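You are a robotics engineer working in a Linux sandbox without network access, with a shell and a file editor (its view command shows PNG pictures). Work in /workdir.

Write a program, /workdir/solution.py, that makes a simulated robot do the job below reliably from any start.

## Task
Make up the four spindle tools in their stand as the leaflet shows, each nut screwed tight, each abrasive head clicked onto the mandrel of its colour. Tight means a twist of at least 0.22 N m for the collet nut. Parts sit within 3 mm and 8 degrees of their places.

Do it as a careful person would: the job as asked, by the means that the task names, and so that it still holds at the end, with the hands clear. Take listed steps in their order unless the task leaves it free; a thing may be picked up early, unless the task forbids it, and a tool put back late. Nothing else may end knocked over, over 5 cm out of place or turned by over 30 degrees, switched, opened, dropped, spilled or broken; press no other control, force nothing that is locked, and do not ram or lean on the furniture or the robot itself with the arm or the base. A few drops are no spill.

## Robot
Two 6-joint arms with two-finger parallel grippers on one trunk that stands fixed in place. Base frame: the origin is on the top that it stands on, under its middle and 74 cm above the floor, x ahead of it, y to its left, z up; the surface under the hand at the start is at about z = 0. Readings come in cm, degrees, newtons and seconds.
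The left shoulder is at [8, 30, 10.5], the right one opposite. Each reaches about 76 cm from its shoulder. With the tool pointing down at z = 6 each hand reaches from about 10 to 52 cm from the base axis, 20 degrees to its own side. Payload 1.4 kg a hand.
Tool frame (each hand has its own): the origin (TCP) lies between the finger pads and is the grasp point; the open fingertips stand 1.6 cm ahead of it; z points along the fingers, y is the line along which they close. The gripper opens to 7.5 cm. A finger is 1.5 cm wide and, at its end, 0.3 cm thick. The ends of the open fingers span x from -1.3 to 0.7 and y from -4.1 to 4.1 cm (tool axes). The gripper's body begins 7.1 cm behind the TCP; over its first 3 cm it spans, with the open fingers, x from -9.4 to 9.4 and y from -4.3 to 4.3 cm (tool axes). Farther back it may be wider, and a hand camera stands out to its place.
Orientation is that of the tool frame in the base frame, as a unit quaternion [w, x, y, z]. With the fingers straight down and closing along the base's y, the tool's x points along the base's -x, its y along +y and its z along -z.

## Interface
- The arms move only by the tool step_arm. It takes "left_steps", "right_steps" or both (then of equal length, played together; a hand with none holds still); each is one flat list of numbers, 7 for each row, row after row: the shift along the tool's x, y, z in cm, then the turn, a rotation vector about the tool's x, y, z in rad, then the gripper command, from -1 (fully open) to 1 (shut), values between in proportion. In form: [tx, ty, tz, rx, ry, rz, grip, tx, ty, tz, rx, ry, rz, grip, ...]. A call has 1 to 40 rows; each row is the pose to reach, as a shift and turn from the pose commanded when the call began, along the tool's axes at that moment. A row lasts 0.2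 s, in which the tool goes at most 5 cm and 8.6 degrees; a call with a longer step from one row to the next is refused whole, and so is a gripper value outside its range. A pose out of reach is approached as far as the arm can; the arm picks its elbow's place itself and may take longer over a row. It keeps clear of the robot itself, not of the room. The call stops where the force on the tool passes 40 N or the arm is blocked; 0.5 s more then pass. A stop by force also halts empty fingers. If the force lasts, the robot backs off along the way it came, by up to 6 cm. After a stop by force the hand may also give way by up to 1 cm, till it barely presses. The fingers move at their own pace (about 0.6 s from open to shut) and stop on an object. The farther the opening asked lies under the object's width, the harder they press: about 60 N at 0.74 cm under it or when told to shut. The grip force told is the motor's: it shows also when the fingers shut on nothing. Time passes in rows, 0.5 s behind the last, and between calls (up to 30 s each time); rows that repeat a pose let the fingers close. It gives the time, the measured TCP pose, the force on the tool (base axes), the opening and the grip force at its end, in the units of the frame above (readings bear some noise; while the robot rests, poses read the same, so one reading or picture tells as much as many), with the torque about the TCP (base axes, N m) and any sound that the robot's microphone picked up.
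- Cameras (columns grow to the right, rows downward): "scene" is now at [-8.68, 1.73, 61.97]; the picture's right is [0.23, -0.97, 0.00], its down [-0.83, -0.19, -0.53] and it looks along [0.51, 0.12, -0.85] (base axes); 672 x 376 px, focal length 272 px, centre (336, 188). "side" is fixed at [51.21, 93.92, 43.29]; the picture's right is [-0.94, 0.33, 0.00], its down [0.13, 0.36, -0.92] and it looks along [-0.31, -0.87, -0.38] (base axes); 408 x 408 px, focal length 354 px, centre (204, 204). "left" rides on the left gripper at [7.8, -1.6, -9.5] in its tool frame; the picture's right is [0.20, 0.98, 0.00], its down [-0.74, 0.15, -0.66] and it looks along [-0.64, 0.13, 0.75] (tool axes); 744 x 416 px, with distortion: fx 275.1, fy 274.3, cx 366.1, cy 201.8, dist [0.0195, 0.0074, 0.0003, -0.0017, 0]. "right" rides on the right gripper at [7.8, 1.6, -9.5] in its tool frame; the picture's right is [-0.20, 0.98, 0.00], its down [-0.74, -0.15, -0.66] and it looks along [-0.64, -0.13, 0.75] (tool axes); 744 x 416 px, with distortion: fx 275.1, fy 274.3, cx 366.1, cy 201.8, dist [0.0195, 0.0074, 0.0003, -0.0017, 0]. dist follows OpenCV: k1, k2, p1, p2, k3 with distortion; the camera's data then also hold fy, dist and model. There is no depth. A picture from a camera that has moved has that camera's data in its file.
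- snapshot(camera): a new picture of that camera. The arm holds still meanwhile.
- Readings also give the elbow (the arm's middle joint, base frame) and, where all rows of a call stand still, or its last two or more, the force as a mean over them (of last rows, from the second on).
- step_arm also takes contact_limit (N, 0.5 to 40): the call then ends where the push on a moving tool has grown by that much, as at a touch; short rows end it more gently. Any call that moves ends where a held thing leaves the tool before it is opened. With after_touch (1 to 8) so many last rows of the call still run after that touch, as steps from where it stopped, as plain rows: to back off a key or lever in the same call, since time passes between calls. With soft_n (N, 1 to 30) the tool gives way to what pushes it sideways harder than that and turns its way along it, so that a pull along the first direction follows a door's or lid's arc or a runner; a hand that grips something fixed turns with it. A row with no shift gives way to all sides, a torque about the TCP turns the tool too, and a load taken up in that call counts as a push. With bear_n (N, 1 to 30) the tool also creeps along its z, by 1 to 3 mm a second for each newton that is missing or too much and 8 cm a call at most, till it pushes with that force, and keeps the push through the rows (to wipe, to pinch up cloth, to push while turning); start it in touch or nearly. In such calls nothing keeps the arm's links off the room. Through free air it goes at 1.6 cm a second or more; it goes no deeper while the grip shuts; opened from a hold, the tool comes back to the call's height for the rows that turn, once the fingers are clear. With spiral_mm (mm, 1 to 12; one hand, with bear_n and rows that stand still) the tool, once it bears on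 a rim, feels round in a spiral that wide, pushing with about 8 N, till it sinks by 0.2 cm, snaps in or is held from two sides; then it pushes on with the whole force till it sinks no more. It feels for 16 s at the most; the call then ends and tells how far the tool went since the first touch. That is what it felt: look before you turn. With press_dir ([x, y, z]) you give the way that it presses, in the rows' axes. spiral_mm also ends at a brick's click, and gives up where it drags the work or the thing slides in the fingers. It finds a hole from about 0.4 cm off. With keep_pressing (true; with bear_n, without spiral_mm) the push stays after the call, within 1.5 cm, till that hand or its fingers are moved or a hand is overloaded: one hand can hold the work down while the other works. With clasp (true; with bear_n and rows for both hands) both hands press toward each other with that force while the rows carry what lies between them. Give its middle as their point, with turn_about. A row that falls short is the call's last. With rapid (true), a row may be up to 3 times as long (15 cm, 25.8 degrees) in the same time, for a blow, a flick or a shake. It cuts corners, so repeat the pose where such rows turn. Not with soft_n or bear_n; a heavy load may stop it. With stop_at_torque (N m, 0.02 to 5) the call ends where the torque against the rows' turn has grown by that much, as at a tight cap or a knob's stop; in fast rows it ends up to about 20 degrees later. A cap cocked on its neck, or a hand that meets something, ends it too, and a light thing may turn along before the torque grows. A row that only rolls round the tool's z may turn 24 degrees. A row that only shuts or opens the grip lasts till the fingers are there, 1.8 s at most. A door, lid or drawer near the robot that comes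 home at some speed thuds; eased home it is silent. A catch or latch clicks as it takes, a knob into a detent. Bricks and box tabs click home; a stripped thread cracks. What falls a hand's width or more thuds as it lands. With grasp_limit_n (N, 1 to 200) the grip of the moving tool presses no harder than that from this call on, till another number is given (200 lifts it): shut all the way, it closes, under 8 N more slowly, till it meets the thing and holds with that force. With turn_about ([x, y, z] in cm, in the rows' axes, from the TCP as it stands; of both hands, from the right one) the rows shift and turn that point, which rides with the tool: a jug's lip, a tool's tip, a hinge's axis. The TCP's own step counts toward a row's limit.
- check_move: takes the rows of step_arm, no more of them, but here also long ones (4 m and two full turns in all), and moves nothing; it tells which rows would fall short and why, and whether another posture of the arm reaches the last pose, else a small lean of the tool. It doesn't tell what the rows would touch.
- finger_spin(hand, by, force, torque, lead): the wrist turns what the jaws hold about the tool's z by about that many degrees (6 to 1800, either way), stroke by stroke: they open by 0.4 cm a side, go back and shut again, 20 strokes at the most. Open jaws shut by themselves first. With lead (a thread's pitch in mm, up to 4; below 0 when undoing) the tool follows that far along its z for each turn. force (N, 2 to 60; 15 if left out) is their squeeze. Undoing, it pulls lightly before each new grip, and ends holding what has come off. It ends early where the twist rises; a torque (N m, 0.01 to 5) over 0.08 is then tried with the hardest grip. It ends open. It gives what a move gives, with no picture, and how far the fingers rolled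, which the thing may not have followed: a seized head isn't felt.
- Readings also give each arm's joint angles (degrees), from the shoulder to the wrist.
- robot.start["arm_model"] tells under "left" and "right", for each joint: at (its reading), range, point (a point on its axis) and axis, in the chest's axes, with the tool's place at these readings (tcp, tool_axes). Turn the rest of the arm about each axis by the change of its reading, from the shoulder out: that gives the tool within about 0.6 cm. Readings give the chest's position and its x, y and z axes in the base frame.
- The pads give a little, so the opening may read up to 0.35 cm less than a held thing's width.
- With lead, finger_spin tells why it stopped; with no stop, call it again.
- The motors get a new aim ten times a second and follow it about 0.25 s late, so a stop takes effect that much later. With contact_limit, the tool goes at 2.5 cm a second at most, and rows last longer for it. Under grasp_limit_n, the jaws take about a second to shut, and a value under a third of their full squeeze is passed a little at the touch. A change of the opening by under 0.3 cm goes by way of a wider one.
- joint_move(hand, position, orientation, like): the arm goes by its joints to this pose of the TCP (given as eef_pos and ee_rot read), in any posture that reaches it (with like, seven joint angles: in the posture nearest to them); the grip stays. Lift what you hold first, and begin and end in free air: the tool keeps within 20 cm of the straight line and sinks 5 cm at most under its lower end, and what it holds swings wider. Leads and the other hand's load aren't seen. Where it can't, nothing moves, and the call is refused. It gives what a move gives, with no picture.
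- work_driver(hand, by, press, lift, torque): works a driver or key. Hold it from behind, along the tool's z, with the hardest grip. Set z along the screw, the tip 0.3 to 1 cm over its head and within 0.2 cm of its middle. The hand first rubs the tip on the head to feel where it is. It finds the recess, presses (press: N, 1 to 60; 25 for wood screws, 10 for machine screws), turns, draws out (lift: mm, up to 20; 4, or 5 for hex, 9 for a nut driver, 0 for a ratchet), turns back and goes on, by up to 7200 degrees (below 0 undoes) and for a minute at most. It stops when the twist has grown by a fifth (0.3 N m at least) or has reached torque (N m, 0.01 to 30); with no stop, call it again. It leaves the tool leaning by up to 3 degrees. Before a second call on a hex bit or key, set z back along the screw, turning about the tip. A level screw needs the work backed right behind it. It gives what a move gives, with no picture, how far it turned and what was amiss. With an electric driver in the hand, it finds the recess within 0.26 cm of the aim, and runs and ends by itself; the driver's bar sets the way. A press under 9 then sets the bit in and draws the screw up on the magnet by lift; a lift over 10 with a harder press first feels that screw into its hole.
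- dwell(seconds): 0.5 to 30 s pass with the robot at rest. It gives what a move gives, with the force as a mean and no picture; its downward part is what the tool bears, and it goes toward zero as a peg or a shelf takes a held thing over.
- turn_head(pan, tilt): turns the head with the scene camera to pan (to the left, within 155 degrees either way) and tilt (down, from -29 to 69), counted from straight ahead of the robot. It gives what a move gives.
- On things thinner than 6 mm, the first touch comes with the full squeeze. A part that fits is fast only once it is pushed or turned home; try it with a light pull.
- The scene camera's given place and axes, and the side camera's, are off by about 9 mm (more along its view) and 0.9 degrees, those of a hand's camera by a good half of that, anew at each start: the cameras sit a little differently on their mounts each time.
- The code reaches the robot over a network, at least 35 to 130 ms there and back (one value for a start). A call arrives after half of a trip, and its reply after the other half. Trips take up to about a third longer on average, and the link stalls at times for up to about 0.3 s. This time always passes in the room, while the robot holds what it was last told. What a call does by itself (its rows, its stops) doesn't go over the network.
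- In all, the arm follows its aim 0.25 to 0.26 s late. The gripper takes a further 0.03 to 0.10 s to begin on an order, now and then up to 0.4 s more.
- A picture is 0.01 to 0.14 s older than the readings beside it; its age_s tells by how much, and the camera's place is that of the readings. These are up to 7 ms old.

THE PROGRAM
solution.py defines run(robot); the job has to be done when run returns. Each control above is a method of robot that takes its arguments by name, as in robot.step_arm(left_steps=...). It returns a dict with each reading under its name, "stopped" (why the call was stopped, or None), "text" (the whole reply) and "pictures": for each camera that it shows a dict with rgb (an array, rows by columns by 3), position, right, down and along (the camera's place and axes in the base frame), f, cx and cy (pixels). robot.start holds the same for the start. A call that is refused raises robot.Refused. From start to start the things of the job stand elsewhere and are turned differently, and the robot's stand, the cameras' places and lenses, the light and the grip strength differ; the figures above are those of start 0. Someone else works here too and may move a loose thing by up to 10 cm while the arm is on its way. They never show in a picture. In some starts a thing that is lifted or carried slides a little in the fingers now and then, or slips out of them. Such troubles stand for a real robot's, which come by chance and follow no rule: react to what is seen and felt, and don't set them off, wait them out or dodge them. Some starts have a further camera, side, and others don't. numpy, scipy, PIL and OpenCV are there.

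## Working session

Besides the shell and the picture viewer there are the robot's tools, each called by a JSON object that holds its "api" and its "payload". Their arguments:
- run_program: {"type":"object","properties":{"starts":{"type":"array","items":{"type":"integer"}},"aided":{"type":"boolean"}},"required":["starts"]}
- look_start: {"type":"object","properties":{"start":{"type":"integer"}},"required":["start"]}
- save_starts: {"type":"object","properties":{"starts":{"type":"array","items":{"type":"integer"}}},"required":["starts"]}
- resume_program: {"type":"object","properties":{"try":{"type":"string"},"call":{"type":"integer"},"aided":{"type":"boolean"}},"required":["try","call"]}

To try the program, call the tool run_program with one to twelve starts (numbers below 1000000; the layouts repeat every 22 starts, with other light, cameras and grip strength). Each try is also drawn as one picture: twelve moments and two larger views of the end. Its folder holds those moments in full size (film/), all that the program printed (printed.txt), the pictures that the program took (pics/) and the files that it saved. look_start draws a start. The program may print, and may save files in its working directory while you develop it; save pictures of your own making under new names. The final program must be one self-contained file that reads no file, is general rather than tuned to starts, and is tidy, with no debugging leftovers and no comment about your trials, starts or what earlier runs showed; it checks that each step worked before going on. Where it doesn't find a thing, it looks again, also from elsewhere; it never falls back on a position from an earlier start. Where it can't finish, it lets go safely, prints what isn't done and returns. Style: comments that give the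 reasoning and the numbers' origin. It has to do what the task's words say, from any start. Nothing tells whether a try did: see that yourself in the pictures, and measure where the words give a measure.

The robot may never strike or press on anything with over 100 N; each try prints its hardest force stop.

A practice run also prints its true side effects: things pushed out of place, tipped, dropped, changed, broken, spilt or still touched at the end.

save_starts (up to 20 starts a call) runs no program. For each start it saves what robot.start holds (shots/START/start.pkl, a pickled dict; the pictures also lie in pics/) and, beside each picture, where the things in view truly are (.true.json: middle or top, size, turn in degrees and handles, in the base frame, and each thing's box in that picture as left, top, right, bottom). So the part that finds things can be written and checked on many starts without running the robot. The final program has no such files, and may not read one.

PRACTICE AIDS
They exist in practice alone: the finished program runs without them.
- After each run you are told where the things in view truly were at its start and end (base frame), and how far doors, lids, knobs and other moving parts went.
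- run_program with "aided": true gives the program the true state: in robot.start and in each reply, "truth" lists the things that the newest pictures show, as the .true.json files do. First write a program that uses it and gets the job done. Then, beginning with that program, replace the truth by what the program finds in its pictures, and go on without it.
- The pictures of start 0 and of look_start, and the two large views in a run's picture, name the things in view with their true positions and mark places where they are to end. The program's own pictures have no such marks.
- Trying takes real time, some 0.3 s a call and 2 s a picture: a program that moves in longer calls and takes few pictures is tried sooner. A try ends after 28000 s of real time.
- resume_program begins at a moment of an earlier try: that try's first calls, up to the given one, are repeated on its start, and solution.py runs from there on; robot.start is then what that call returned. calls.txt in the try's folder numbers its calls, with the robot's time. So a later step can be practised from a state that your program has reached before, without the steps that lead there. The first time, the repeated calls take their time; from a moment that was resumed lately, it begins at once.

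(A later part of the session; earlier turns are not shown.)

```bash
cd /workdir && ls && wc -l src/*.py && cat build.sh go.sh
```

```text
a_tmp.py
at.py
build.sh
cal1.py
cal2.py
chk.py
crop.py
data.py
dbg.py
dev.py
dropsim.py
ds.py
e1.py
eng.py
exp
fing.py
go.sh
hard.py
hard2.py
held.py
ins.py
kfit.py
kin.py
leaf.py
leaf2.py
leaf3.py
lg.sh
lib.py
lying.py
meas.py
mk.sh
mod.py
mont.py
ortho.py
pics
realdrops.py
rep.py
replay.py
restock.py
resurvey.py
rob.py
runs
self1.py
self2.py
self3.py
self4.py
self5.py
sfm.py
sfm2.py
shots
sim.py
slips.py
solution.py
src
start0
stiff.py
sub.py
sv2.py
tmp
top.py
tr.sh
up.py
   188 src/a_geometry.py
   245 src/b_models.py
   156 src/c_pictures.py
   297 src/d_world.py
   254 src/e_search.py
   304 src/f_planning.py
   104 src/g_motion.py
   230 src/h_survey.py
   383 src/i_handling.py
   336 src/j_job.py
  2497 total
#!/bin/sh
# build.sh [extra files]: lib.py = all of src; solution.py = lib + extras
cd /workdir; cat src/*.py > lib.py; cat lib.py "$@" > solution.py
#!/bin/sh
# go.sh [run call]: solution.py with tracing; with arguments, set to resume from that checkpoint
cd /workdir; ./build.sh dev.py exp/trace.py
[ -n "$1" ] && echo "RESUME=('$1',$2)" >> solution.py
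python -c "import ast;ast.parse(open('solution.py').read())"
```

```bash
cd /workdir && cat src/i_handling.py
```

```text
# ---------------------------------------------------------------------------------------------
# Picking parts up and putting them down.
# ---------------------------------------------------------------------------------------------

TURNED = (np.arange(len(SPINS))[:, None] + np.arange(len(SPINS))) % len(SPINS)
RELAY = 3           # what it costs to put a part down and take it again; a good grasp costs under 1
ASKEW = 12          # and to do so with a grasp that is not square to it
TOUCH = 9           # N; the joints' friction alone changes the force reading by up to 8
# How a held part may lie off, along the tool's axes: the pads leave it no play along y.
IN_HAND = np.array([.25, .04, .3, .7 * DEG, 4 * DEG, 1.5 * DEG])


class Handler(Surveyor):
    def __init__(self, robot):
        super().__init__(robot)
        self.failed = []                    # legs that went wrong; their grasps are shunned
        self.goal = None                    # of the part that was taken last

    def rise_for(self, body, pose):
        """How far above a pose a part is free of all that is in or round it, and open fingers are
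        free of the part."""
        x, y = grid(*[np.linspace(-1, 1, 13) * body.shape.radius] * 2)
        x, y, _ = (np.c_[x, y, 0 * x][np.hypot(x, y) <= body.shape.radius] + body.middle(pose)).T
        top = heights(x, y, [b for b in self.world.bodies if b is not body and not b.holder]).max()
        bottom = carry(pose, body.shape.points)[:, Z].min()
        return max(top + 1 - bottom, 4.2 if body.kind in SHANKS.values() else 3.2)

    def free_spots(self, body):
        """A few places on the table with room round them, those that both arms reach first."""
        points = self.bench(2.)
        reach = np.array([norm(points - base) for base in BASES.values()])
        others = [(b.shape, b.pose) for b in self.world.bodies if b is not body and not b.holder]
        ring = np.array([(4 * np.cos(a), 4 * np.sin(a), .5) for a in SPINS[::4]] + [(0, 0, .5)])
        room = gaps(points[:, None] + ring, np.zeros(len(ring)), others + [(KEEP_OUT, np.eye(4))], -FAR)
        # What falls over there must not roll off the table, or out of the hands' reach.
        safe = (room > .5) & (reach.min(0) > 20) & (norm(points) > 15) & (points[:, X] > 10)
        worth, spots = np.where(safe, room - .3 * np.maximum(reach.max(0), 40), -np.inf), []
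        while len(spots) < 9 and np.isfinite(worth.max()):
            spots.append(points[worth.argmax()])
            worth[norm(points - spots[-1]) < 7] = -np.inf
        return spots

    def relays(self, body, lying):
        """Poses in which a part can wait to be taken anew. On the middle of the block the hand may
        lean farther than on the table."""
        spots = self.free_spots(body) + [place(b.pose) + UP * b.shape.height for b in self.all('block')]
        if lying:
            return [resting(body.shape, *spot, np.pi / 2, heading, 0)
                    for spot in spots for heading in SPINS[::6]]
        if body.kind in SHANKS.values():    # too thin to stand by itself
            taken = [place(b.pose) for b in self.world.bodies if b.kind in NEEDED and not b.holder]
            return [slot for slot in self.slots() if norm(taken - place(slot)).min() > 2]
        return list(shift(spots))

    def grasps(self, body, pose):
        """All square grasps of a part. A shank that lies takes the very fingertips: at every lean
        their lowest corner stays 0.37 cm below its axis, just clear of what it lies on."""
        leans, spins = grid(LEANS, SPINS)
        if body.kind not in SHANKS.values() or abs(pose[Z, Z]) > .7:
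            return grasp_of(body.kind, leans, spins)
        edges = (-.34, .66)                 # of the fingertip, which is at z = 1.66
        corner = np.outer(-np.sign(leans) * np.cos(leans), edges).max(1)
        return grasp_of(body.kind, leans, spins, 1.66 - (.37 - corner) / abs(np.sin(leans)).clip(.7))

    def costs(self, body, pose, fussy=1):
        """What it costs to take or leave a part at a pose: by arm, lean, how the part is turned
        from this pose, and spin of the grasp."""
        rise, tools = self.rise_for(body, pose), pose @ self.grasps(body, pose)
        # The more the hand leans, the less its camera sees of the top of things.
        lean = np.arctan2(-tools[:, Z, X], -tools[:, Z, Z])
        found = [self.planner.strain(arm, body, tools, rise) + fussy * ((lean - 15 * DEG) / (50 * DEG))**2
                 for arm in self.arms]
        found = np.reshape(found, (2, len(LEANS), len(SPINS))).astype(np.float32)
        if body.kind == 'chuck':            # beyond these leans the fingers shut on its flange
            found[:, (LEANS < -60 * DEG) | (LEANS > 120 * DEG)] = np.inf
        return found[..., TURNED]

    def routes(self, body, goal):
        """Ever longer lists of places to put a part: its goal, then also relays where it stands,
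        then where it lies. Each has the cost of the rest of the way, by how the part is turned."""
        # A wrist that leans over 35 degrees gives way under the push that a head needs.
        there = self.costs(body, goal, 25 if body.kind in HEADS.values() else 1.5)
        if body.kind == 'chuck':
            there[:, :, abs(np.sin(SPINS)) > .01] = np.inf
        if body.kind in SHANKS.values():    # a level hand's camera looks up, and cannot aim at the bore
            there[:, abs(LEANS) > 70 * DEG] += 2 * RELAY
        places = [SimpleNamespace(pose=goal, cost=there, onward=np.zeros(len(SPINS)))]
        yield places
        for lying in (False, True):
            places += [SimpleNamespace(pose=pose, cost=self.costs(body, pose), fee=RELAY + lying,
                                       onward=np.full(len(SPINS), np.inf))
                       for pose in self.relays(body, lying)]
            for _ in range(3):              # each round allows for one more relay on the way
                best = np.min([(p.cost + p.onward[:, None]).min(2, keepdims=True) for p in places], 0)
                for p in places[1:]:
                    p.onward = p.fee + (p.cost + best).min((0, 1, 3))
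            yield places

    def pinned(self, body):
        """Whether a part would take another loose one with it as it is lifted."""
        others = [(b.shape, b.pose) for b in self.world.bodies
                  if b.kind in NEEDED and b is not body and not b.holder]
        lifted = shift(np.outer((.7, 1.5, 2.5, 4), UP)) @ body.pose
        points = carry(lifted, probes_of(body.shape)[0][::10].reshape(-1, 3))
        return gaps(points, 0, others).min() < -.3           # parts that merely touch seem to overlap less

    def shunned(self, arm, tools):
        """An extra cost for poses of the tool that are like those of legs that went wrong."""
        cost = np.zeros(len(tools))
        for leg in self.failed if len(tools) else ():
            off = as_step(inverse(leg.start @ leg.grasp) @ tools) / np.repeat((4, 30 * DEG), 3)
            cost += 4 * np.exp(-norm(off)**2) * (leg.arm is arm)
        return cost

    def plan_leg(self, body, goal, relay=True):
        """The arm and the grasp for a part. It is the last leg if that grasp also suits the goal;
        else the part gets there by way of relays."""
        grasps, here = self.grasps(body, body.pose), self.costs(body, body.pose)[:, :, :1]
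        here += np.reshape([self.shunned(arm, body.pose @ grasps) for arm in self.arms], here.shape)
        for places in self.routes(body, goal):
            plans = ((here + p.cost + p.onward[:, None], p) for p in places)
            total, to = min(plans, key=lambda plan: plan[0].min())
            if not relay or total.min() < 8 or not np.isfinite(here.min()):
                break
        arm, lean, turned, spin = np.unravel_index(total.argmin(), total.shape)
        leg = SimpleNamespace(body=body, start=body.pose, goal=goal, pose=goal @ turn(Z, SPINS[turned]),
                              arm=self.arms[arm], grasp=grasps[lean * len(SPINS) + spin], square=True,
                              width=GRIPS[body.kind].width, last=to is places[0], cost=total.min())
        return self.askew(leg) if relay and leg.cost > ASKEW + 2 else leg

    def askew(self, leg):
        """For a part that lies badly: a leg with any grasp at all, just to get it into the open.
        Grasps are drawn at random, and then ever more closely round the best ones."""
        body, random, blocked = leg.body, self.world.random, 60
        rise = self.rise_for(body, body.pose)
        # Where along the part, the hand's heading and two leans, and where on the pads.
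        low, high = np.array([(.2, .85), (-4, 4), (-1.3, 1.3), (-1, 1), (-.3, .5), (-1.4, -.2)]).T
        for arm in self.arms * 3:
            rows = random.uniform(low, high, (4000, 6))
            for scatter in .08 * .7**np.arange(8):
                along, heading, pitch, roll, x, z = rows.T
                tools = shift(carry(body.pose, np.outer(along, UP * body.shape.height))) @ turn(Z, heading)
                tools = tools @ turn(Y, pitch) @ turn(X, roll) @ DOWN @ shift(np.c_[x, 0 * x, z])
                grasps = inverse(body.pose) @ tools
                middles, widths, unsure = pinch(body.shape, grasps)
                grasps, widths = grasps @ shift(np.outer(middles, (0, 1, 0))), np.ceil(widths * 5) / 5
                cost = ASKEW + 6 * unsure + (z + .2)**2 + 4 * (along - .55)**2 + pitch**2 + roll**2
                # Fingers that close neither across its axis nor along it will turn the part.
                cost += 2 * np.sin(2 * np.arcsin(grasps[:, Z, Y].clip(-1, 1)))**2
                # A part on its head must come out of this grasp lying; from there it can be righted.
                tilts = landing_tilts(body.shape, grasps, hand_balls(arm, 2 * body.shape.radius)).min(1)
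                cost += (tilts / DEG - 95).clip(0, 90) / 8
                cost[widths > FULL_OPENING - 1] = np.inf
                for width in np.unique(widths[np.isfinite(cost)]):
                    tools = body.pose @ grasps[widths == width]
                    cost[widths == width] += (self.planner.strain(arm, body, tools, rise, width, blocked) +
                                              self.shunned(arm, tools))
                best = np.argsort(cost)[:10]
                k = best[0]
                if np.isinf(cost[k]):
                    break
                if cost[k] < min(leg.cost, blocked):
                    leg.arm, leg.grasp, leg.width, leg.cost = arm, grasps[k], widths[k], cost[k]
                    leg.square = leg.last = False
                steps = scatter * (high - low) * random.normal(size=(800, 6))
                rows = (np.repeat(rows[best], 80, 0) + steps).clip(low, high)
        return leg

    def settle(self, arm, tool, tries=3, **options):
        """Slides to a true pose, and again if the joints' friction has kept the tool off it."""
        for _ in range(tries):
            if self.slide(arm, tool, **options) or norm(place(arm.tool()) - place(tool)) < .08:
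                break
        return self.reply['stopped']

    def examine(self, arm, body, sigmas, doubts=()):
        """Takes a picture and fits a part anew in it. Each doubt is a share of its edges under
        which other poses are tried, those poses and their spreads; one has to fit clearly better.
        Returns the share of its edges that were found, None if too few should show."""
        view = self.picture(arm.name)
        self.audit(self.world.fit(view, [b for b in self.world.bodies if b is not body], fingers=True))
        if not view.fitted:
            return None
        before = body.pose
        best, _, rough = self.try_poses(view, body, [before], sigmas)
        for enough, poses, wider in doubts:
            if best < enough:
                share, pose, _ = self.try_poses(view, body, poses, wider)
                if share > best + (.05 if body.holder else .02):
                    best, body.pose, rough = share, pose, False
        self.world.doubt(body, sigmas)
        count, share = self.world.fit(view, [body], rough=rough).get(body, (0, 0))
        if share < SURE:
            body.pose = before
        return share if count > 20 else None

    def try_poses(self, view, body, poses, sigmas):
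        """The best fit from these poses: its share of the edges, its pose, and whether the start was
        taken as rough. Colours reach farther than edges, but steel in the shade misleads them."""
        found = []
        for pose, rough in itertools.product(poses, (False, True)):
            world = self.world.frozen(body)
            twin = world.add(Body(body.kind, pose, holder=body.holder), sigmas)
            world.fit(view, [twin], rough=rough)
            count, share = world.fit(view, [twin], rough=False).get(twin, (0, 0))
            found.append((share * count / (count + 5), twin.pose, rough))
        return max(found, key=lambda fit: fit[0])

    def confirm(self, arm, body):
        """Makes sure that a loose part is still there, and how it lies."""
        (pose, sigmas), doubts = at_rest(body.kind, body.pose, self.world.bodies), []
        if tilt_of(pose) > 45 * DEG:
            body.pose = pose
        steps = floors(body, self.world.bodies) - place(body.pose)[Z]
        steps = steps[(.3 < abs(steps)) & (abs(steps) < 1)]
        if len(steps) and tilt_of(body.pose) < 9 * DEG:     # on a strip or the stand's foot, or beside it
            doubts.append((1, shift(np.outer(steps, UP)) @ body.pose, spread(.5, .02, .5, 15)))
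        if body.kind == 'chuck':                            # which way its flats face
            doubts.append((1, body.pose @ turn(Z, SPINS[2:18:2]), sigmas))
        elif body.kind != 'router bit' and (tilt_of(body.pose) > 45 * DEG or body.kind in self.tumbled):
            doubts.append((1, [end_for_end(body.shape, body.pose)], sigmas))
        share = self.examine(arm, body, sigmas, doubts + [(SURE + .15, [body.pose], spread(.6, .4, 8, 15))])
        if share is not None and share < SURE:
            self.lose(body)
            self.take_stock(Search(self.world, self.views[-1:]), self.bench(.8, [body.middle()], 13))
            raise Trouble(f'the {body.kind} is not where it was')
        if body.kind == 'router bit' and body.kind in self.tumbled and share:
            body.pose = Search(self.world.frozen(body), self.views[-1:]).flutes_up(body.pose)

    def pick(self, leg):
        """Takes a part, after a look from overhead and one from just above it. If it lies
        otherwise than was thought, the leg is planned anew."""
        body, self.goal = leg.body, leg.goal
        rise = self.rise_for(body, body.pose)
        self.park(self.world.other(leg.arm))
        ring = body.middle() + [(r * np.cos(a), r * np.sin(a), 0) for r in (2, 8) for a in SPINS[::3]]
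        way, _ = self.planner.viewpoint(leg.arm, ring, np.repeat((3, 1), 12), 20,
                                        leg.arm.joints_for(backed_off(body.pose @ leg.grasp, rise)))
        if way:
            self.opening[leg.arm] = min(leg.width + 2 * FINGER_GAPS[0], FULL_OPENING)
            self.follow(leg.arm, way)
            self.confirm(leg.arm, body)
        for looks in range(5):
            tool = body.pose @ leg.grasp
            change = norm(as_step(inverse(leg.start @ leg.grasp) @ tool) / np.repeat((.7, 9 * DEG), 3))
            blocked = np.isinf(self.planner.strain(leg.arm, body, tool[None], rise, leg.width))
            if change > 1 or (change > .3 and blocked):
                vars(leg).update(vars(self.plan_leg(body, leg.goal)))
            elif looks:
                break
            if self.lost or not np.isfinite(leg.cost) or looks == 4:
                raise Trouble(f'there is no sure way to the {body.kind}')
            self.park(self.world.other(leg.arm))
            joints = leg.arm.joints_for(body.pose @ leg.grasp)
            opening = self.planner.opening(leg.arm, body, joints, leg.width)
            if abs(opening - leg.arm.width) > .2:
                self.grip(leg.arm, opening)
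            self.travel(leg.arm, leg.arm.joints_for(backed_off(body.pose @ leg.grasp, rise)))
            self.confirm(leg.arm, body)
        self.views = []
        try:
            stopped = self.slide(leg.arm, backed_off(tool, .3), .8, contact_limit=2 * TOUCH)
            if stopped or self.settle(leg.arm, tool) or norm(place(leg.arm.tool() - tool)) > .6:
                raise Trouble(f'the fingers met something on the way to the {body.kind}')
            self.take(leg)
        finally:
            self.lift(leg.arm, rise - place(leg.arm.tool() - tool)[Z])

    def take(self, leg):
        """Shuts the fingers on a part. They centre it between them, and unless it jams askew
        they set it square to them."""
        arm, body, opening = leg.arm, leg.body, self.opening[leg.arm]
        square = -.5 < self.grip(arm, 0) - GRIPS[body.kind].width < .25     # the pads give up to 0.35
        if not square and (leg.square or arm.width < .6):
            self.grip(arm, opening)
            raise Trouble(f'the fingers did not shut on the {body.kind}')
        pose = inverse(arm.tool()) @ body.pose
        if square and abs(pose[Y, Z]) < .7:
            held = shift(UP * ((UP * GRIPS[body.kind].depth - place(pose)) @ axis_of(pose)))
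            across = np.cross(axis_of(pose), unit(axis_of(pose) * (1, 0, 1)))
            pose = nudged(pose @ held, np.r_[0, -(pose @ held)[Y, 3], 0, across]) @ inverse(held)
        body.pose, body.holder, arm.load = pose, arm, body
        self.world.doubt(body, IN_HAND / 3)

    def check_load(self, arm):
        """Sees how the part sits in the fingers; it may have slid along them or swung round.
        If it has sunk, the hand rises by as much."""
        body, before = arm.load, self.world.pose_of(arm.load)
        slips = [shift(UP * slid) @ turn(Y, swung * DEG) @ body.pose
                 for slid, swung in zip(*grid((-.5, 0, .5, 1), (-30, -15, 0, 15, 30)))]
        doubts = [(1, [body.pose], IN_HAND), (SURE + .1, slips, IN_HAND),
                  (SURE, [body.pose], spread(.3, .3, 12, 12))]
        if body.kind.endswith('mandrel'):   # its long sides still fit when it has slid along itself
            doubts.insert(1, (.9, body.pose @ shift(np.outer((.7, 1.4, 2.1), -UP)), IN_HAND))
        share = self.examine(arm, body, IN_HAND / 3, doubts)
        if share is not None and share < SURE - .1:
            raise Trouble(f'it is not clear how the {body.kind} sits in the fingers')
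        sunk = place(before - self.world.pose_of(body))[Z]
        if sunk > .7:
            self.lift(arm, sunk)

    def aim(self, arm, pose, tool=None):
        """The tool's pose that brings its load to a pose: for a round part, the one nearest to a
        given pose of the tool or to the present one."""
        if arm.load.kind in ROUND:
            pose = laid_on((arm.tool() if tool is None else tool) @ arm.load.pose, pose)
        return pose @ inverse(arm.load.pose)

    def bring(self, leg):
        """Carries the part to above its goal."""
        arm, body = leg.arm, leg.body
        above = shift(UP * self.rise_for(body, leg.pose)) @ leg.pose
        joints = arm.joints_for(self.aim(arm, above, above @ leg.grasp))
        if joint_room(joints) < 0:
            raise Trouble(f'the {body.kind} has swung too far in the fingers')
        self.travel(arm, joints)
        self.check_load(arm)

    def let_go(self, arm):
        """Opens the fingers and lifts them clear."""
        body = arm.load
        body.pose, body.holder, arm.load = self.world.pose_of(body), None, None
        self.world.doubt(body, spread(.2, .2, 2, 4))
        self.grip(arm, max(arm.width + .7, self.planner.opening(arm, body, arm.joints, arm.width + .1)))
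        self.views = []
        self.lift(arm, self.rise_for(body, body.pose))

    def lift(self, arm, rise, **options):
        """Moves the hand up or down, as much of the way as its joints allow."""
        tools = backed_off(arm.tool(), np.linspace(1, .1, 10) * rise)
        for tool in tools[joint_room(arm.joints_for(tools)) > DEG][:1]:
            self.slide(arm, tool, **options)

    def unload(self, arm):
        """Puts the load down where it can best be taken anew. If it sits in the fingers so that no
        relay suits it, it is laid on the table as flat as the hand can, and may tip over."""
        body, grasp = arm.load, inverse(arm.load.pose)

        def option(poses, onward):
            rise = self.rise_for(body, poses[0])
            cost = self.planner.strain(arm, body, poses @ grasp, rise, arm.width + .1) + onward
            return cost.min(), poses[cost.argmin()], rise

        for places in self.routes(body, self.goal):
            options = [option(p.pose @ turn(Z, SPINS), p.onward.clip(max=25)) for p in places[1:]]
            if any(cost < 8 for cost, _, _ in options):
                break
        tilts = landing_tilts(body.shape, grasp[None], hand_balls(arm, arm.width + 2 * FINGER_GAPS[-1]))[0]
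        off = abs(tilts / DEG - 90) / 8
        flattest = np.argsort(off)[:min(12, np.isfinite(off).sum())]
        slant, spin = grid(flattest, SPINS[::2])
        lying = turn(Z, spin) @ SLANTS[slant] @ body.pose
        lying = shift(-carry(lying, body.shape.ball[0][None])[:, 0] * (1, 1, 0) -
                      np.outer(carry(lying, body.shape.points)[..., Z].min(1), UP)) @ lying
        if len(slant):
            options += [option(shift(spot) @ lying, 30 + off[slant]) for spot in self.free_spots(body)]
        for cost, pose, rise in sorted(options, key=lambda option: option[0])[:8]:
            joints = arm.joints_for(backed_off(pose @ grasp, rise))
            way = np.isfinite(cost) and self.planner.path(arm, joints, arm.width)
            if way:
                if cost > 30:
                    self.tumbled.add(body.kind)
                self.follow(arm, way)
                return self.set_down(arm, pose)
        self.tumbled.add(body.kind)
        self.put_off(arm)

    def put_off(self, arm):
        """The last resort: lowers the load where it is till it rests on something, and lets go."""
        drop = carry(self.world.pose_of(arm.load), arm.load.shape.points)[:, Z].min()
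        self.lift(arm, -drop, step=.4, contact_limit=TOUCH)
        self.let_go(arm)

    def set_down(self, arm, pose):
        """Lowers the load on to its place and lets go. A last look tells if it slid on the way."""
        body = arm.load
        self.examine(arm, body, IN_HAND)
        if not self.slide(arm, self.aim(arm, shift(UP * .5) @ pose), .8, contact_limit=2 * TOUCH):
            self.slide(arm, self.aim(arm, shift(UP * -.2) @ pose), .2, contact_limit=TOUCH)
        self.let_go(arm)
        body.pose = at_rest(body.kind, laid_on(body.pose, pose), self.world.bodies)[0]
```

```bash
cd /workdir && cat src/j_job.py
```

```text
# ---------------------------------------------------------------------------------------------
# The job. The leaflet's steps are: all chucks into the stand, all collets into the chucks, each
# shank to the label of its tool, all nuts screwed on, and each head on to its mandrel.
# ---------------------------------------------------------------------------------------------

CHUCK, COLLET, SHANK, NUT, HEAD = range(5)
# How high above the chuck's tip the lower end of each part comes to rest, as measured.
SEATS = {COLLET: 7.43, SHANK: 6.25, NUT: 9.25}
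# Let go this near to its seat, a part is caught and slides home.
CAUGHT = {CHUCK: 1., COLLET: .7, SHANK: 1.5, NUT: .6}
ASTRAY = 1.         # farther than this off the station's axis, a part has missed its hole
# How far below and above its seat a part may seem to be. A nut may be a few turns down already.
SEEN_OFF = {CHUCK: (-.3, .2), COLLET: (-.3, .25), SHANK: (-.6, .9), NUT: (-.7, .25), HEAD: (-.4, .3)}
MANDREL_SHOULDER = 7.1
NUT_SNUG, NUT_PITCH = 8.82, .15
# The twist to reach, in N m: the 0.22 asked for, up to 0.2 of friction in the reading, and some.
NUT_TORQUE = .55
MOST_MOVES = 24


class Stuck(Trouble):
    """There is nothing left to try with the parts as they are believed to lie."""


class Station:
    """One hole of the stand: the kinds of part that belong there, and the parts that are in."""

    def __init__(self, stand, y, colour):
        self.stand, self.y, self.parts, self.tight = stand, y, [], False
        self.kinds = ['chuck', 'collet', SHANKS[colour], 'nut'] + ([HEADS[colour]] if colour in HEADS else [])

    def lacking(self):
        return self.kinds[len(self.parts):]

    def seat(self, level):
        if level == CHUCK:
            return self.stand.pose @ shift((0, self.y, STAND_TOP - FLANGE_LOW))
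        if level == HEAD:
            return shift(place(self.parts[SHANK].pose @ shift(UP * MANDREL_SHOULDER)))
        return shift(place(self.parts[CHUCK].pose @ shift(UP * SEATS[level])))

    def holds(self, body):
        """Whether a part is where the next one belongs. The task allows 3 mm and 8 degrees."""
        off, (low, high) = place(body.pose - self.seat(len(self.parts))), SEEN_OFF[len(self.parts)]
        return norm(off[:2]) < .3 and low < off[Z] < high and tilt_of(body.pose) < 6 * DEG

    def mouth(self, level):
        """The point where a part first meets what it goes into or on to."""
        if level == CHUCK:
            return place(self.stand.pose @ shift((0, self.y, STAND_TOP)))
        below = self.parts[min(level - 1, SHANK)]
        return place(below.pose @ shift(UP * below.shape.height))


class Job(Handler):
    def __init__(self, robot):
        super().__init__(robot)
        self.stations = []

    def press(self, arm, force, spiral=None):
        """Pushes the load straight down, feeling round for the hole if a spiral (mm) is given."""
        options = {'spiral_mm': spiral} if spiral else {}
        self.rows(arm, [arm.joints] * (3 if spiral else 10), bear_n=force,
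                  press_dir=(-arm.tool()[Z, :3]).tolist(), **options)

    def insert(self, arm, station, leg):
        """Lowers the load into its seat. Returns whether it got there."""
        level, body = len(station.parts), arm.load

        def lower_to(point, step=1.2, angle=0, **options):
            pose = shift(point - place(leg.pose)) @ leg.pose @ turn(Z, angle * DEG)
            self.settle(arm, self.aim(arm, pose), tries=1 if options else 3, step=step, **options)

        def off(point):
            return place(self.world.pose_of(body)) - point

        for _ in range(3):
            lower_to(station.mouth(level) + UP * .7)
            self.check_load(arm)
            if norm(off(station.mouth(level))[:2]) < .12:
                break
        # The fingertips would meet the chuck, so the collet falls its last few millimetres.
        seat, self.heard = place(station.seat(level)) + UP * .3 * (level == COLLET), ''
        lower_to(seat - UP * .15, .5, contact_limit=TOUCH)
        for _ in range(2):
            if norm(off(seat)[:2]) > ASTRAY or 'snap' in self.heard:
                break
            if level == HEAD:               # the catch takes at about 12 N, once the pin is 0.4 cm in
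                self.press(arm, 20, 3 if off(seat)[Z] > .85 else None)
            elif off(seat)[Z] > .15:
                self.press(arm, 8, 3 if off(seat)[Z] > 1 else None)
        for angle in (7, -7, 0) if level == CHUCK else ():
            # If the flange rides on the rails, turning it to and fro lets its flats drop between them.
            if .3 < off(seat)[Z] < 1:
                lower_to(seat + UP * .2, angle=angle, rest=2)
        if level == HEAD:
            return 'snap' in self.heard
        return off(seat)[Z] < CAUGHT[level] and norm(off(seat)[:2]) < ASTRAY

    def seated(self, arm, station, body):
        """Whether a picture shows the part in its place."""
        level, sigmas = len(station.parts), spread(.12, .25, 1.5, 3)
        body.pose = laid_on(body.pose, station.seat(level))
        for attempt in range(2):
            share = self.examine(arm, body, sigmas)
            if (share or 0) >= SURE and station.holds(body):
                if level == SHANK:          # its tip shows poorly, but it can only stand on the chuck's floor
                    body.nudge(np.r_[UP * place(station.seat(level) - body.pose), 0, 0, 0])
                return True
            if attempt or not self.view_station(arm, station):
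                break
        if share is None or level == HEAD:  # nothing speaks against what was felt, or heard to snap
            body.pose = laid_on(body.pose, station.seat(level))
            return True
        if share < SURE:
            self.tumbled.add(body.kind)
            self.lose(body)
        return False

    def view_station(self, arm, station):
        points = station.mouth(CHUCK) + np.transpose(grid((-3, 3), (-3, 3), (0, 6, 12)))
        way, _ = self.planner.viewpoint(arm, points, np.ones(len(points)), 20)
        if way:
            self.follow(arm, way)
        return bool(way)

    def mount(self, station, leg):
        """Carries a part one leg of its way, and seats it if that leg ends at the station."""
        self.pick(leg)
        arm, body = leg.arm, leg.body
        self.check_load(arm)
        if not leg.last:
            return self.unload(arm)
        self.bring(leg)
        for _ in range(3):
            if self.insert(arm, station, leg):
                break
            self.lift(arm, station.mouth(len(station.parts))[Z] + 1 - place(self.world.pose_of(body))[Z])
        else:
            raise Trouble(f'the {body.kind} would not go in')
        self.let_go(arm)
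        self.accept(arm, station, body)

    def accept(self, arm, station, body):
        if not self.seated(arm, station, body):
            raise Trouble(f'the {body.kind} is not in its place')
        station.parts.append(body)
        self.fast.append(body)

    def plan_strokes(self, nut):
        """The arm, and the longest run of its poses round the nut, clockwise. Straight down is
        out of the wrist's range here, so the hand leans and goes round on a cone."""
        leans, rise, best = np.arange(10, 45, 6) * DEG, self.rise_for(nut, nut.pose), (0, None, None)
        for arm, lean in itertools.product(self.arms, leans):
            grasps = grasp_of('nut', lean, -SPINS)
            cost = self.planner.strain(arm, nut, shift(place(nut.pose)) @ grasps, rise)
            for first, count in itertools.product(range(len(SPINS)), range(4, 14)):
                run = (first + np.arange(count)) % len(SPINS)
                worth = count - 2 * cost[run].max() - 2 * lean
                if worth > best[0]:
                    best = worth, arm, grasps[run]
        if not best[1]:
            raise Trouble('there is no room to turn the nut')
        return best[1:]

    def screw(self, station):
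        """Turns the nut down, stroke by stroke, and tightens it."""
        nut, chuck = station.parts[NUT], station.parts[CHUCK]
        arm, grasps = self.plan_strokes(nut)
        rise, wide = self.rise_for(nut, nut.pose), GRIPS['nut'].width + 2 * FINGER_GAPS[0]

        def stroke(height):
            return arm.joints_for(shift(place(chuck.pose @ shift(UP * height))) @ grasps)

        def torque():
            return self.reply[arm.name + '_torque'][Z]

        height = place(nut.pose)[Z] - place(chuck.pose)[Z]
        self.park(self.world.other(arm))
        self.opening[arm] = wide
        self.travel(arm, stroke(height + rise)[0])
        self.look(arm.name)
        try:
            self.slide(arm, arm.tool(stroke(height)[0]), .8)
            # Three turns run the nut down; one more may pass before the thread catches.
            for _ in range(int(6 * len(SPINS) / (len(grasps) - 1))):
                self.settle(arm, arm.tool(stroke(height)[0]))
                if abs(self.grip(arm, 0) - GRIPS['nut'].width) > .5:
                    raise Trouble('the fingers did not shut on the nut')
                height = max(height - NUT_PITCH * (len(grasps) - 1) / len(SPINS), NUT_SNUG)
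                joints = stroke(height - .05)
                marks = np.arange(0, len(joints) - 1, .3)       # 3 degrees apart
                fine = np.transpose([np.interp(marks, range(len(joints)), q) for q in joints.T])
                stopped = self.rows(arm, fine[2::2], stop_at_torque=.2)
                at = norm(fine - arm.joints).argmin()
                for step in fine[at + 1:at + 13] if stopped else ():
                    if torque() < NUT_TORQUE:
                        self.rows(arm, [step] * 3)
                station.tight = bool(stopped) and torque() >= NUT_TORQUE
                self.grip(arm, wide)
                if station.tight:
                    break
                self.rows(arm, joints[norm(joints - arm.joints).argmin()::-1])
        finally:
            self.grip(arm, wide)
            self.lift(arm, rise)
        nut.pose = chuck.pose @ shift(UP * NUT_SNUG)
        self.examine(arm, nut, spread(.05, .3, 1, 0))
        # A twist that rises while the nut is still high means that it is cocked, not tight.
        station.tight &= place(nut.pose)[Z] - place(chuck.pose)[Z] < NUT_SNUG + .2
        if not station.tight:
            raise Trouble('the nut did not tighten')

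    def homes(self, kind):
        waiting = [s for s in self.stations if s.lacking()[:1] == [kind]]
        return super().homes(kind) + [s.seat(len(s.parts)) for s in waiting]

    def loose(self, kind):
        return sorted((b for b in self.all(kind) if b not in self.fast), key=lambda b: -b.middle()[Y])

    def next_leg(self, stations):
        """The next station and leg. A part that has come to rest on the stand goes to the station
        that it blocks; the others are paired with the stations from left to right."""
        level, pairs = len(stations[0].parts), []
        for kind in dict.fromkeys(station.kinds[level] for station in stations):
            parts, wanting = self.loose(kind), [s for s in stations if s.kinds[level] == kind]
            for body, station in itertools.product(parts, wanting):
                off = body.middle() - station.mouth(CHUCK)
                if norm(off[:2]) < 3.6 and off[Z] > -1 and body in parts and station in wanting:
                    pairs.insert(0, (wanting.pop(wanting.index(station)), parts.pop(parts.index(body))))
            pairs += zip(wanting, parts)
        # What one part blocks is free once that part is gone, so the easy ones go first.
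        for relay, easy in ((False, 4), (True, 9)):
            legs = []
            for station, body in pairs:
                # Planned a little high: the fingers stay above the chuck as the collet goes in.
                leg = self.plan_leg(body, shift(UP * .5 * (level == COLLET)) @ station.seat(level), relay)
                leg.cost += ASKEW * self.pinned(body)
                if leg.cost < easy:
                    return station, leg
                legs.append((station, leg))
        if not any(np.isfinite(leg.cost) for _, leg in legs):
            raise Stuck(f'no {stations[0].kinds[level]} was found within reach')
        return min(legs, key=lambda pair: pair[1].cost)

    def recover(self):
        """After any trouble: empty hands, and what has just gone missing found again."""
        for arm in self.arms:
            if arm.load and arm.width < .3:
                self.lose(arm.load)
            if arm.load:
                self.unload(arm)
        if self.lost:
            self.restock()

    def start_afresh(self, level):
        """Forgets the loose parts that this step needs, and looks for them all over the bench."""
        for body in list(self.world.bodies):
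            if body not in self.fast and any(s.kinds[level:level + 1] == [body.kind] for s in self.stations):
                self.tumbled.add(body.kind)
                self.lose(body)
        self.restock()

    def advance(self, level):
        """Does the next thing that this step of the leaflet asks for. Returns False if none is left."""
        slack = [s for s in self.stations if level == NUT and len(s.parts) > NUT and not s.tight]
        waiting = [s for s in self.stations
                   if len(s.parts) == level and s.lacking() and (s.tight or level < HEAD)]
        fallen = [(s, b) for s in waiting for b in self.loose(s.kinds[level]) if level < HEAD and s.holds(b)]
        if slack:
            self.screw(slack[0])
        elif fallen:                        # it slipped out of the fingers right into its seat
            station, body = fallen[0]
            arm = min(self.arms, key=lambda arm: norm(body.middle() - BASES[arm.name]))
            self.park(self.world.other(arm))
            self.view_station(arm, station)
            self.accept(arm, station, body)
        elif waiting:
            station, leg = self.next_leg(waiting)
            try:
                self.mount(station, leg)
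            except Trouble:
                self.failed.append(leg)
                raise
        return bool(slack or waiting)

    def assemble(self):
        """Goes through the leaflet's steps. A step takes four to twelve moves if all goes well."""
        for level in (CHUCK, COLLET, SHANK, NUT, HEAD):
            dead_ends, afresh = 0, False
            for _ in range(MOST_MOVES):
                try:
                    self.recover()
                    if afresh:
                        afresh = False
                        self.start_afresh(level)
                    if not self.advance(level):
                        break
                except (Trouble, self.robot.Refused) as trouble:
                    afresh = isinstance(trouble, Stuck)
                    dead_ends += afresh
                    print(f'{"Trying again" if dead_ends < 3 else "Leaving this step"}: {trouble}.')
                    if dead_ends == 3:
                        break

    def work(self):
        try:
            self.survey()
            self.stations = [Station(self.stand, y, colour) for y, colour in zip(STATIONS, self.labels)]
        except (Trouble, self.robot.Refused) as trouble:
            print(f'Not done: no part is in the stand, because {trouble}.')
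        self.finish()

    def finish(self):
        self.assemble()
        for arm in self.arms:
            self.retire(arm)
        for station in self.stations:
            tool = station.kinds[HEAD if len(station.kinds) > HEAD else SHANK]
            if station.lacking():
                print(f'Not done: the {tool} tool still lacks its {", ".join(station.lacking())}.')
            if len(station.parts) > NUT and not station.tight:
                print(f'Not done: the nut of the {tool} tool is not tight.')

    def retire(self, arm):
        """Leaves the hand empty and clear of the work. A load is lowered till it rests on something."""
        try:
            if arm.load:
                self.put_off(arm)
            self.park(arm)
        except (Trouble, self.robot.Refused) as trouble:
            print(f'The {arm.name} arm is not parked: {trouble}.')


def run(robot):
    Job(robot).work()
```

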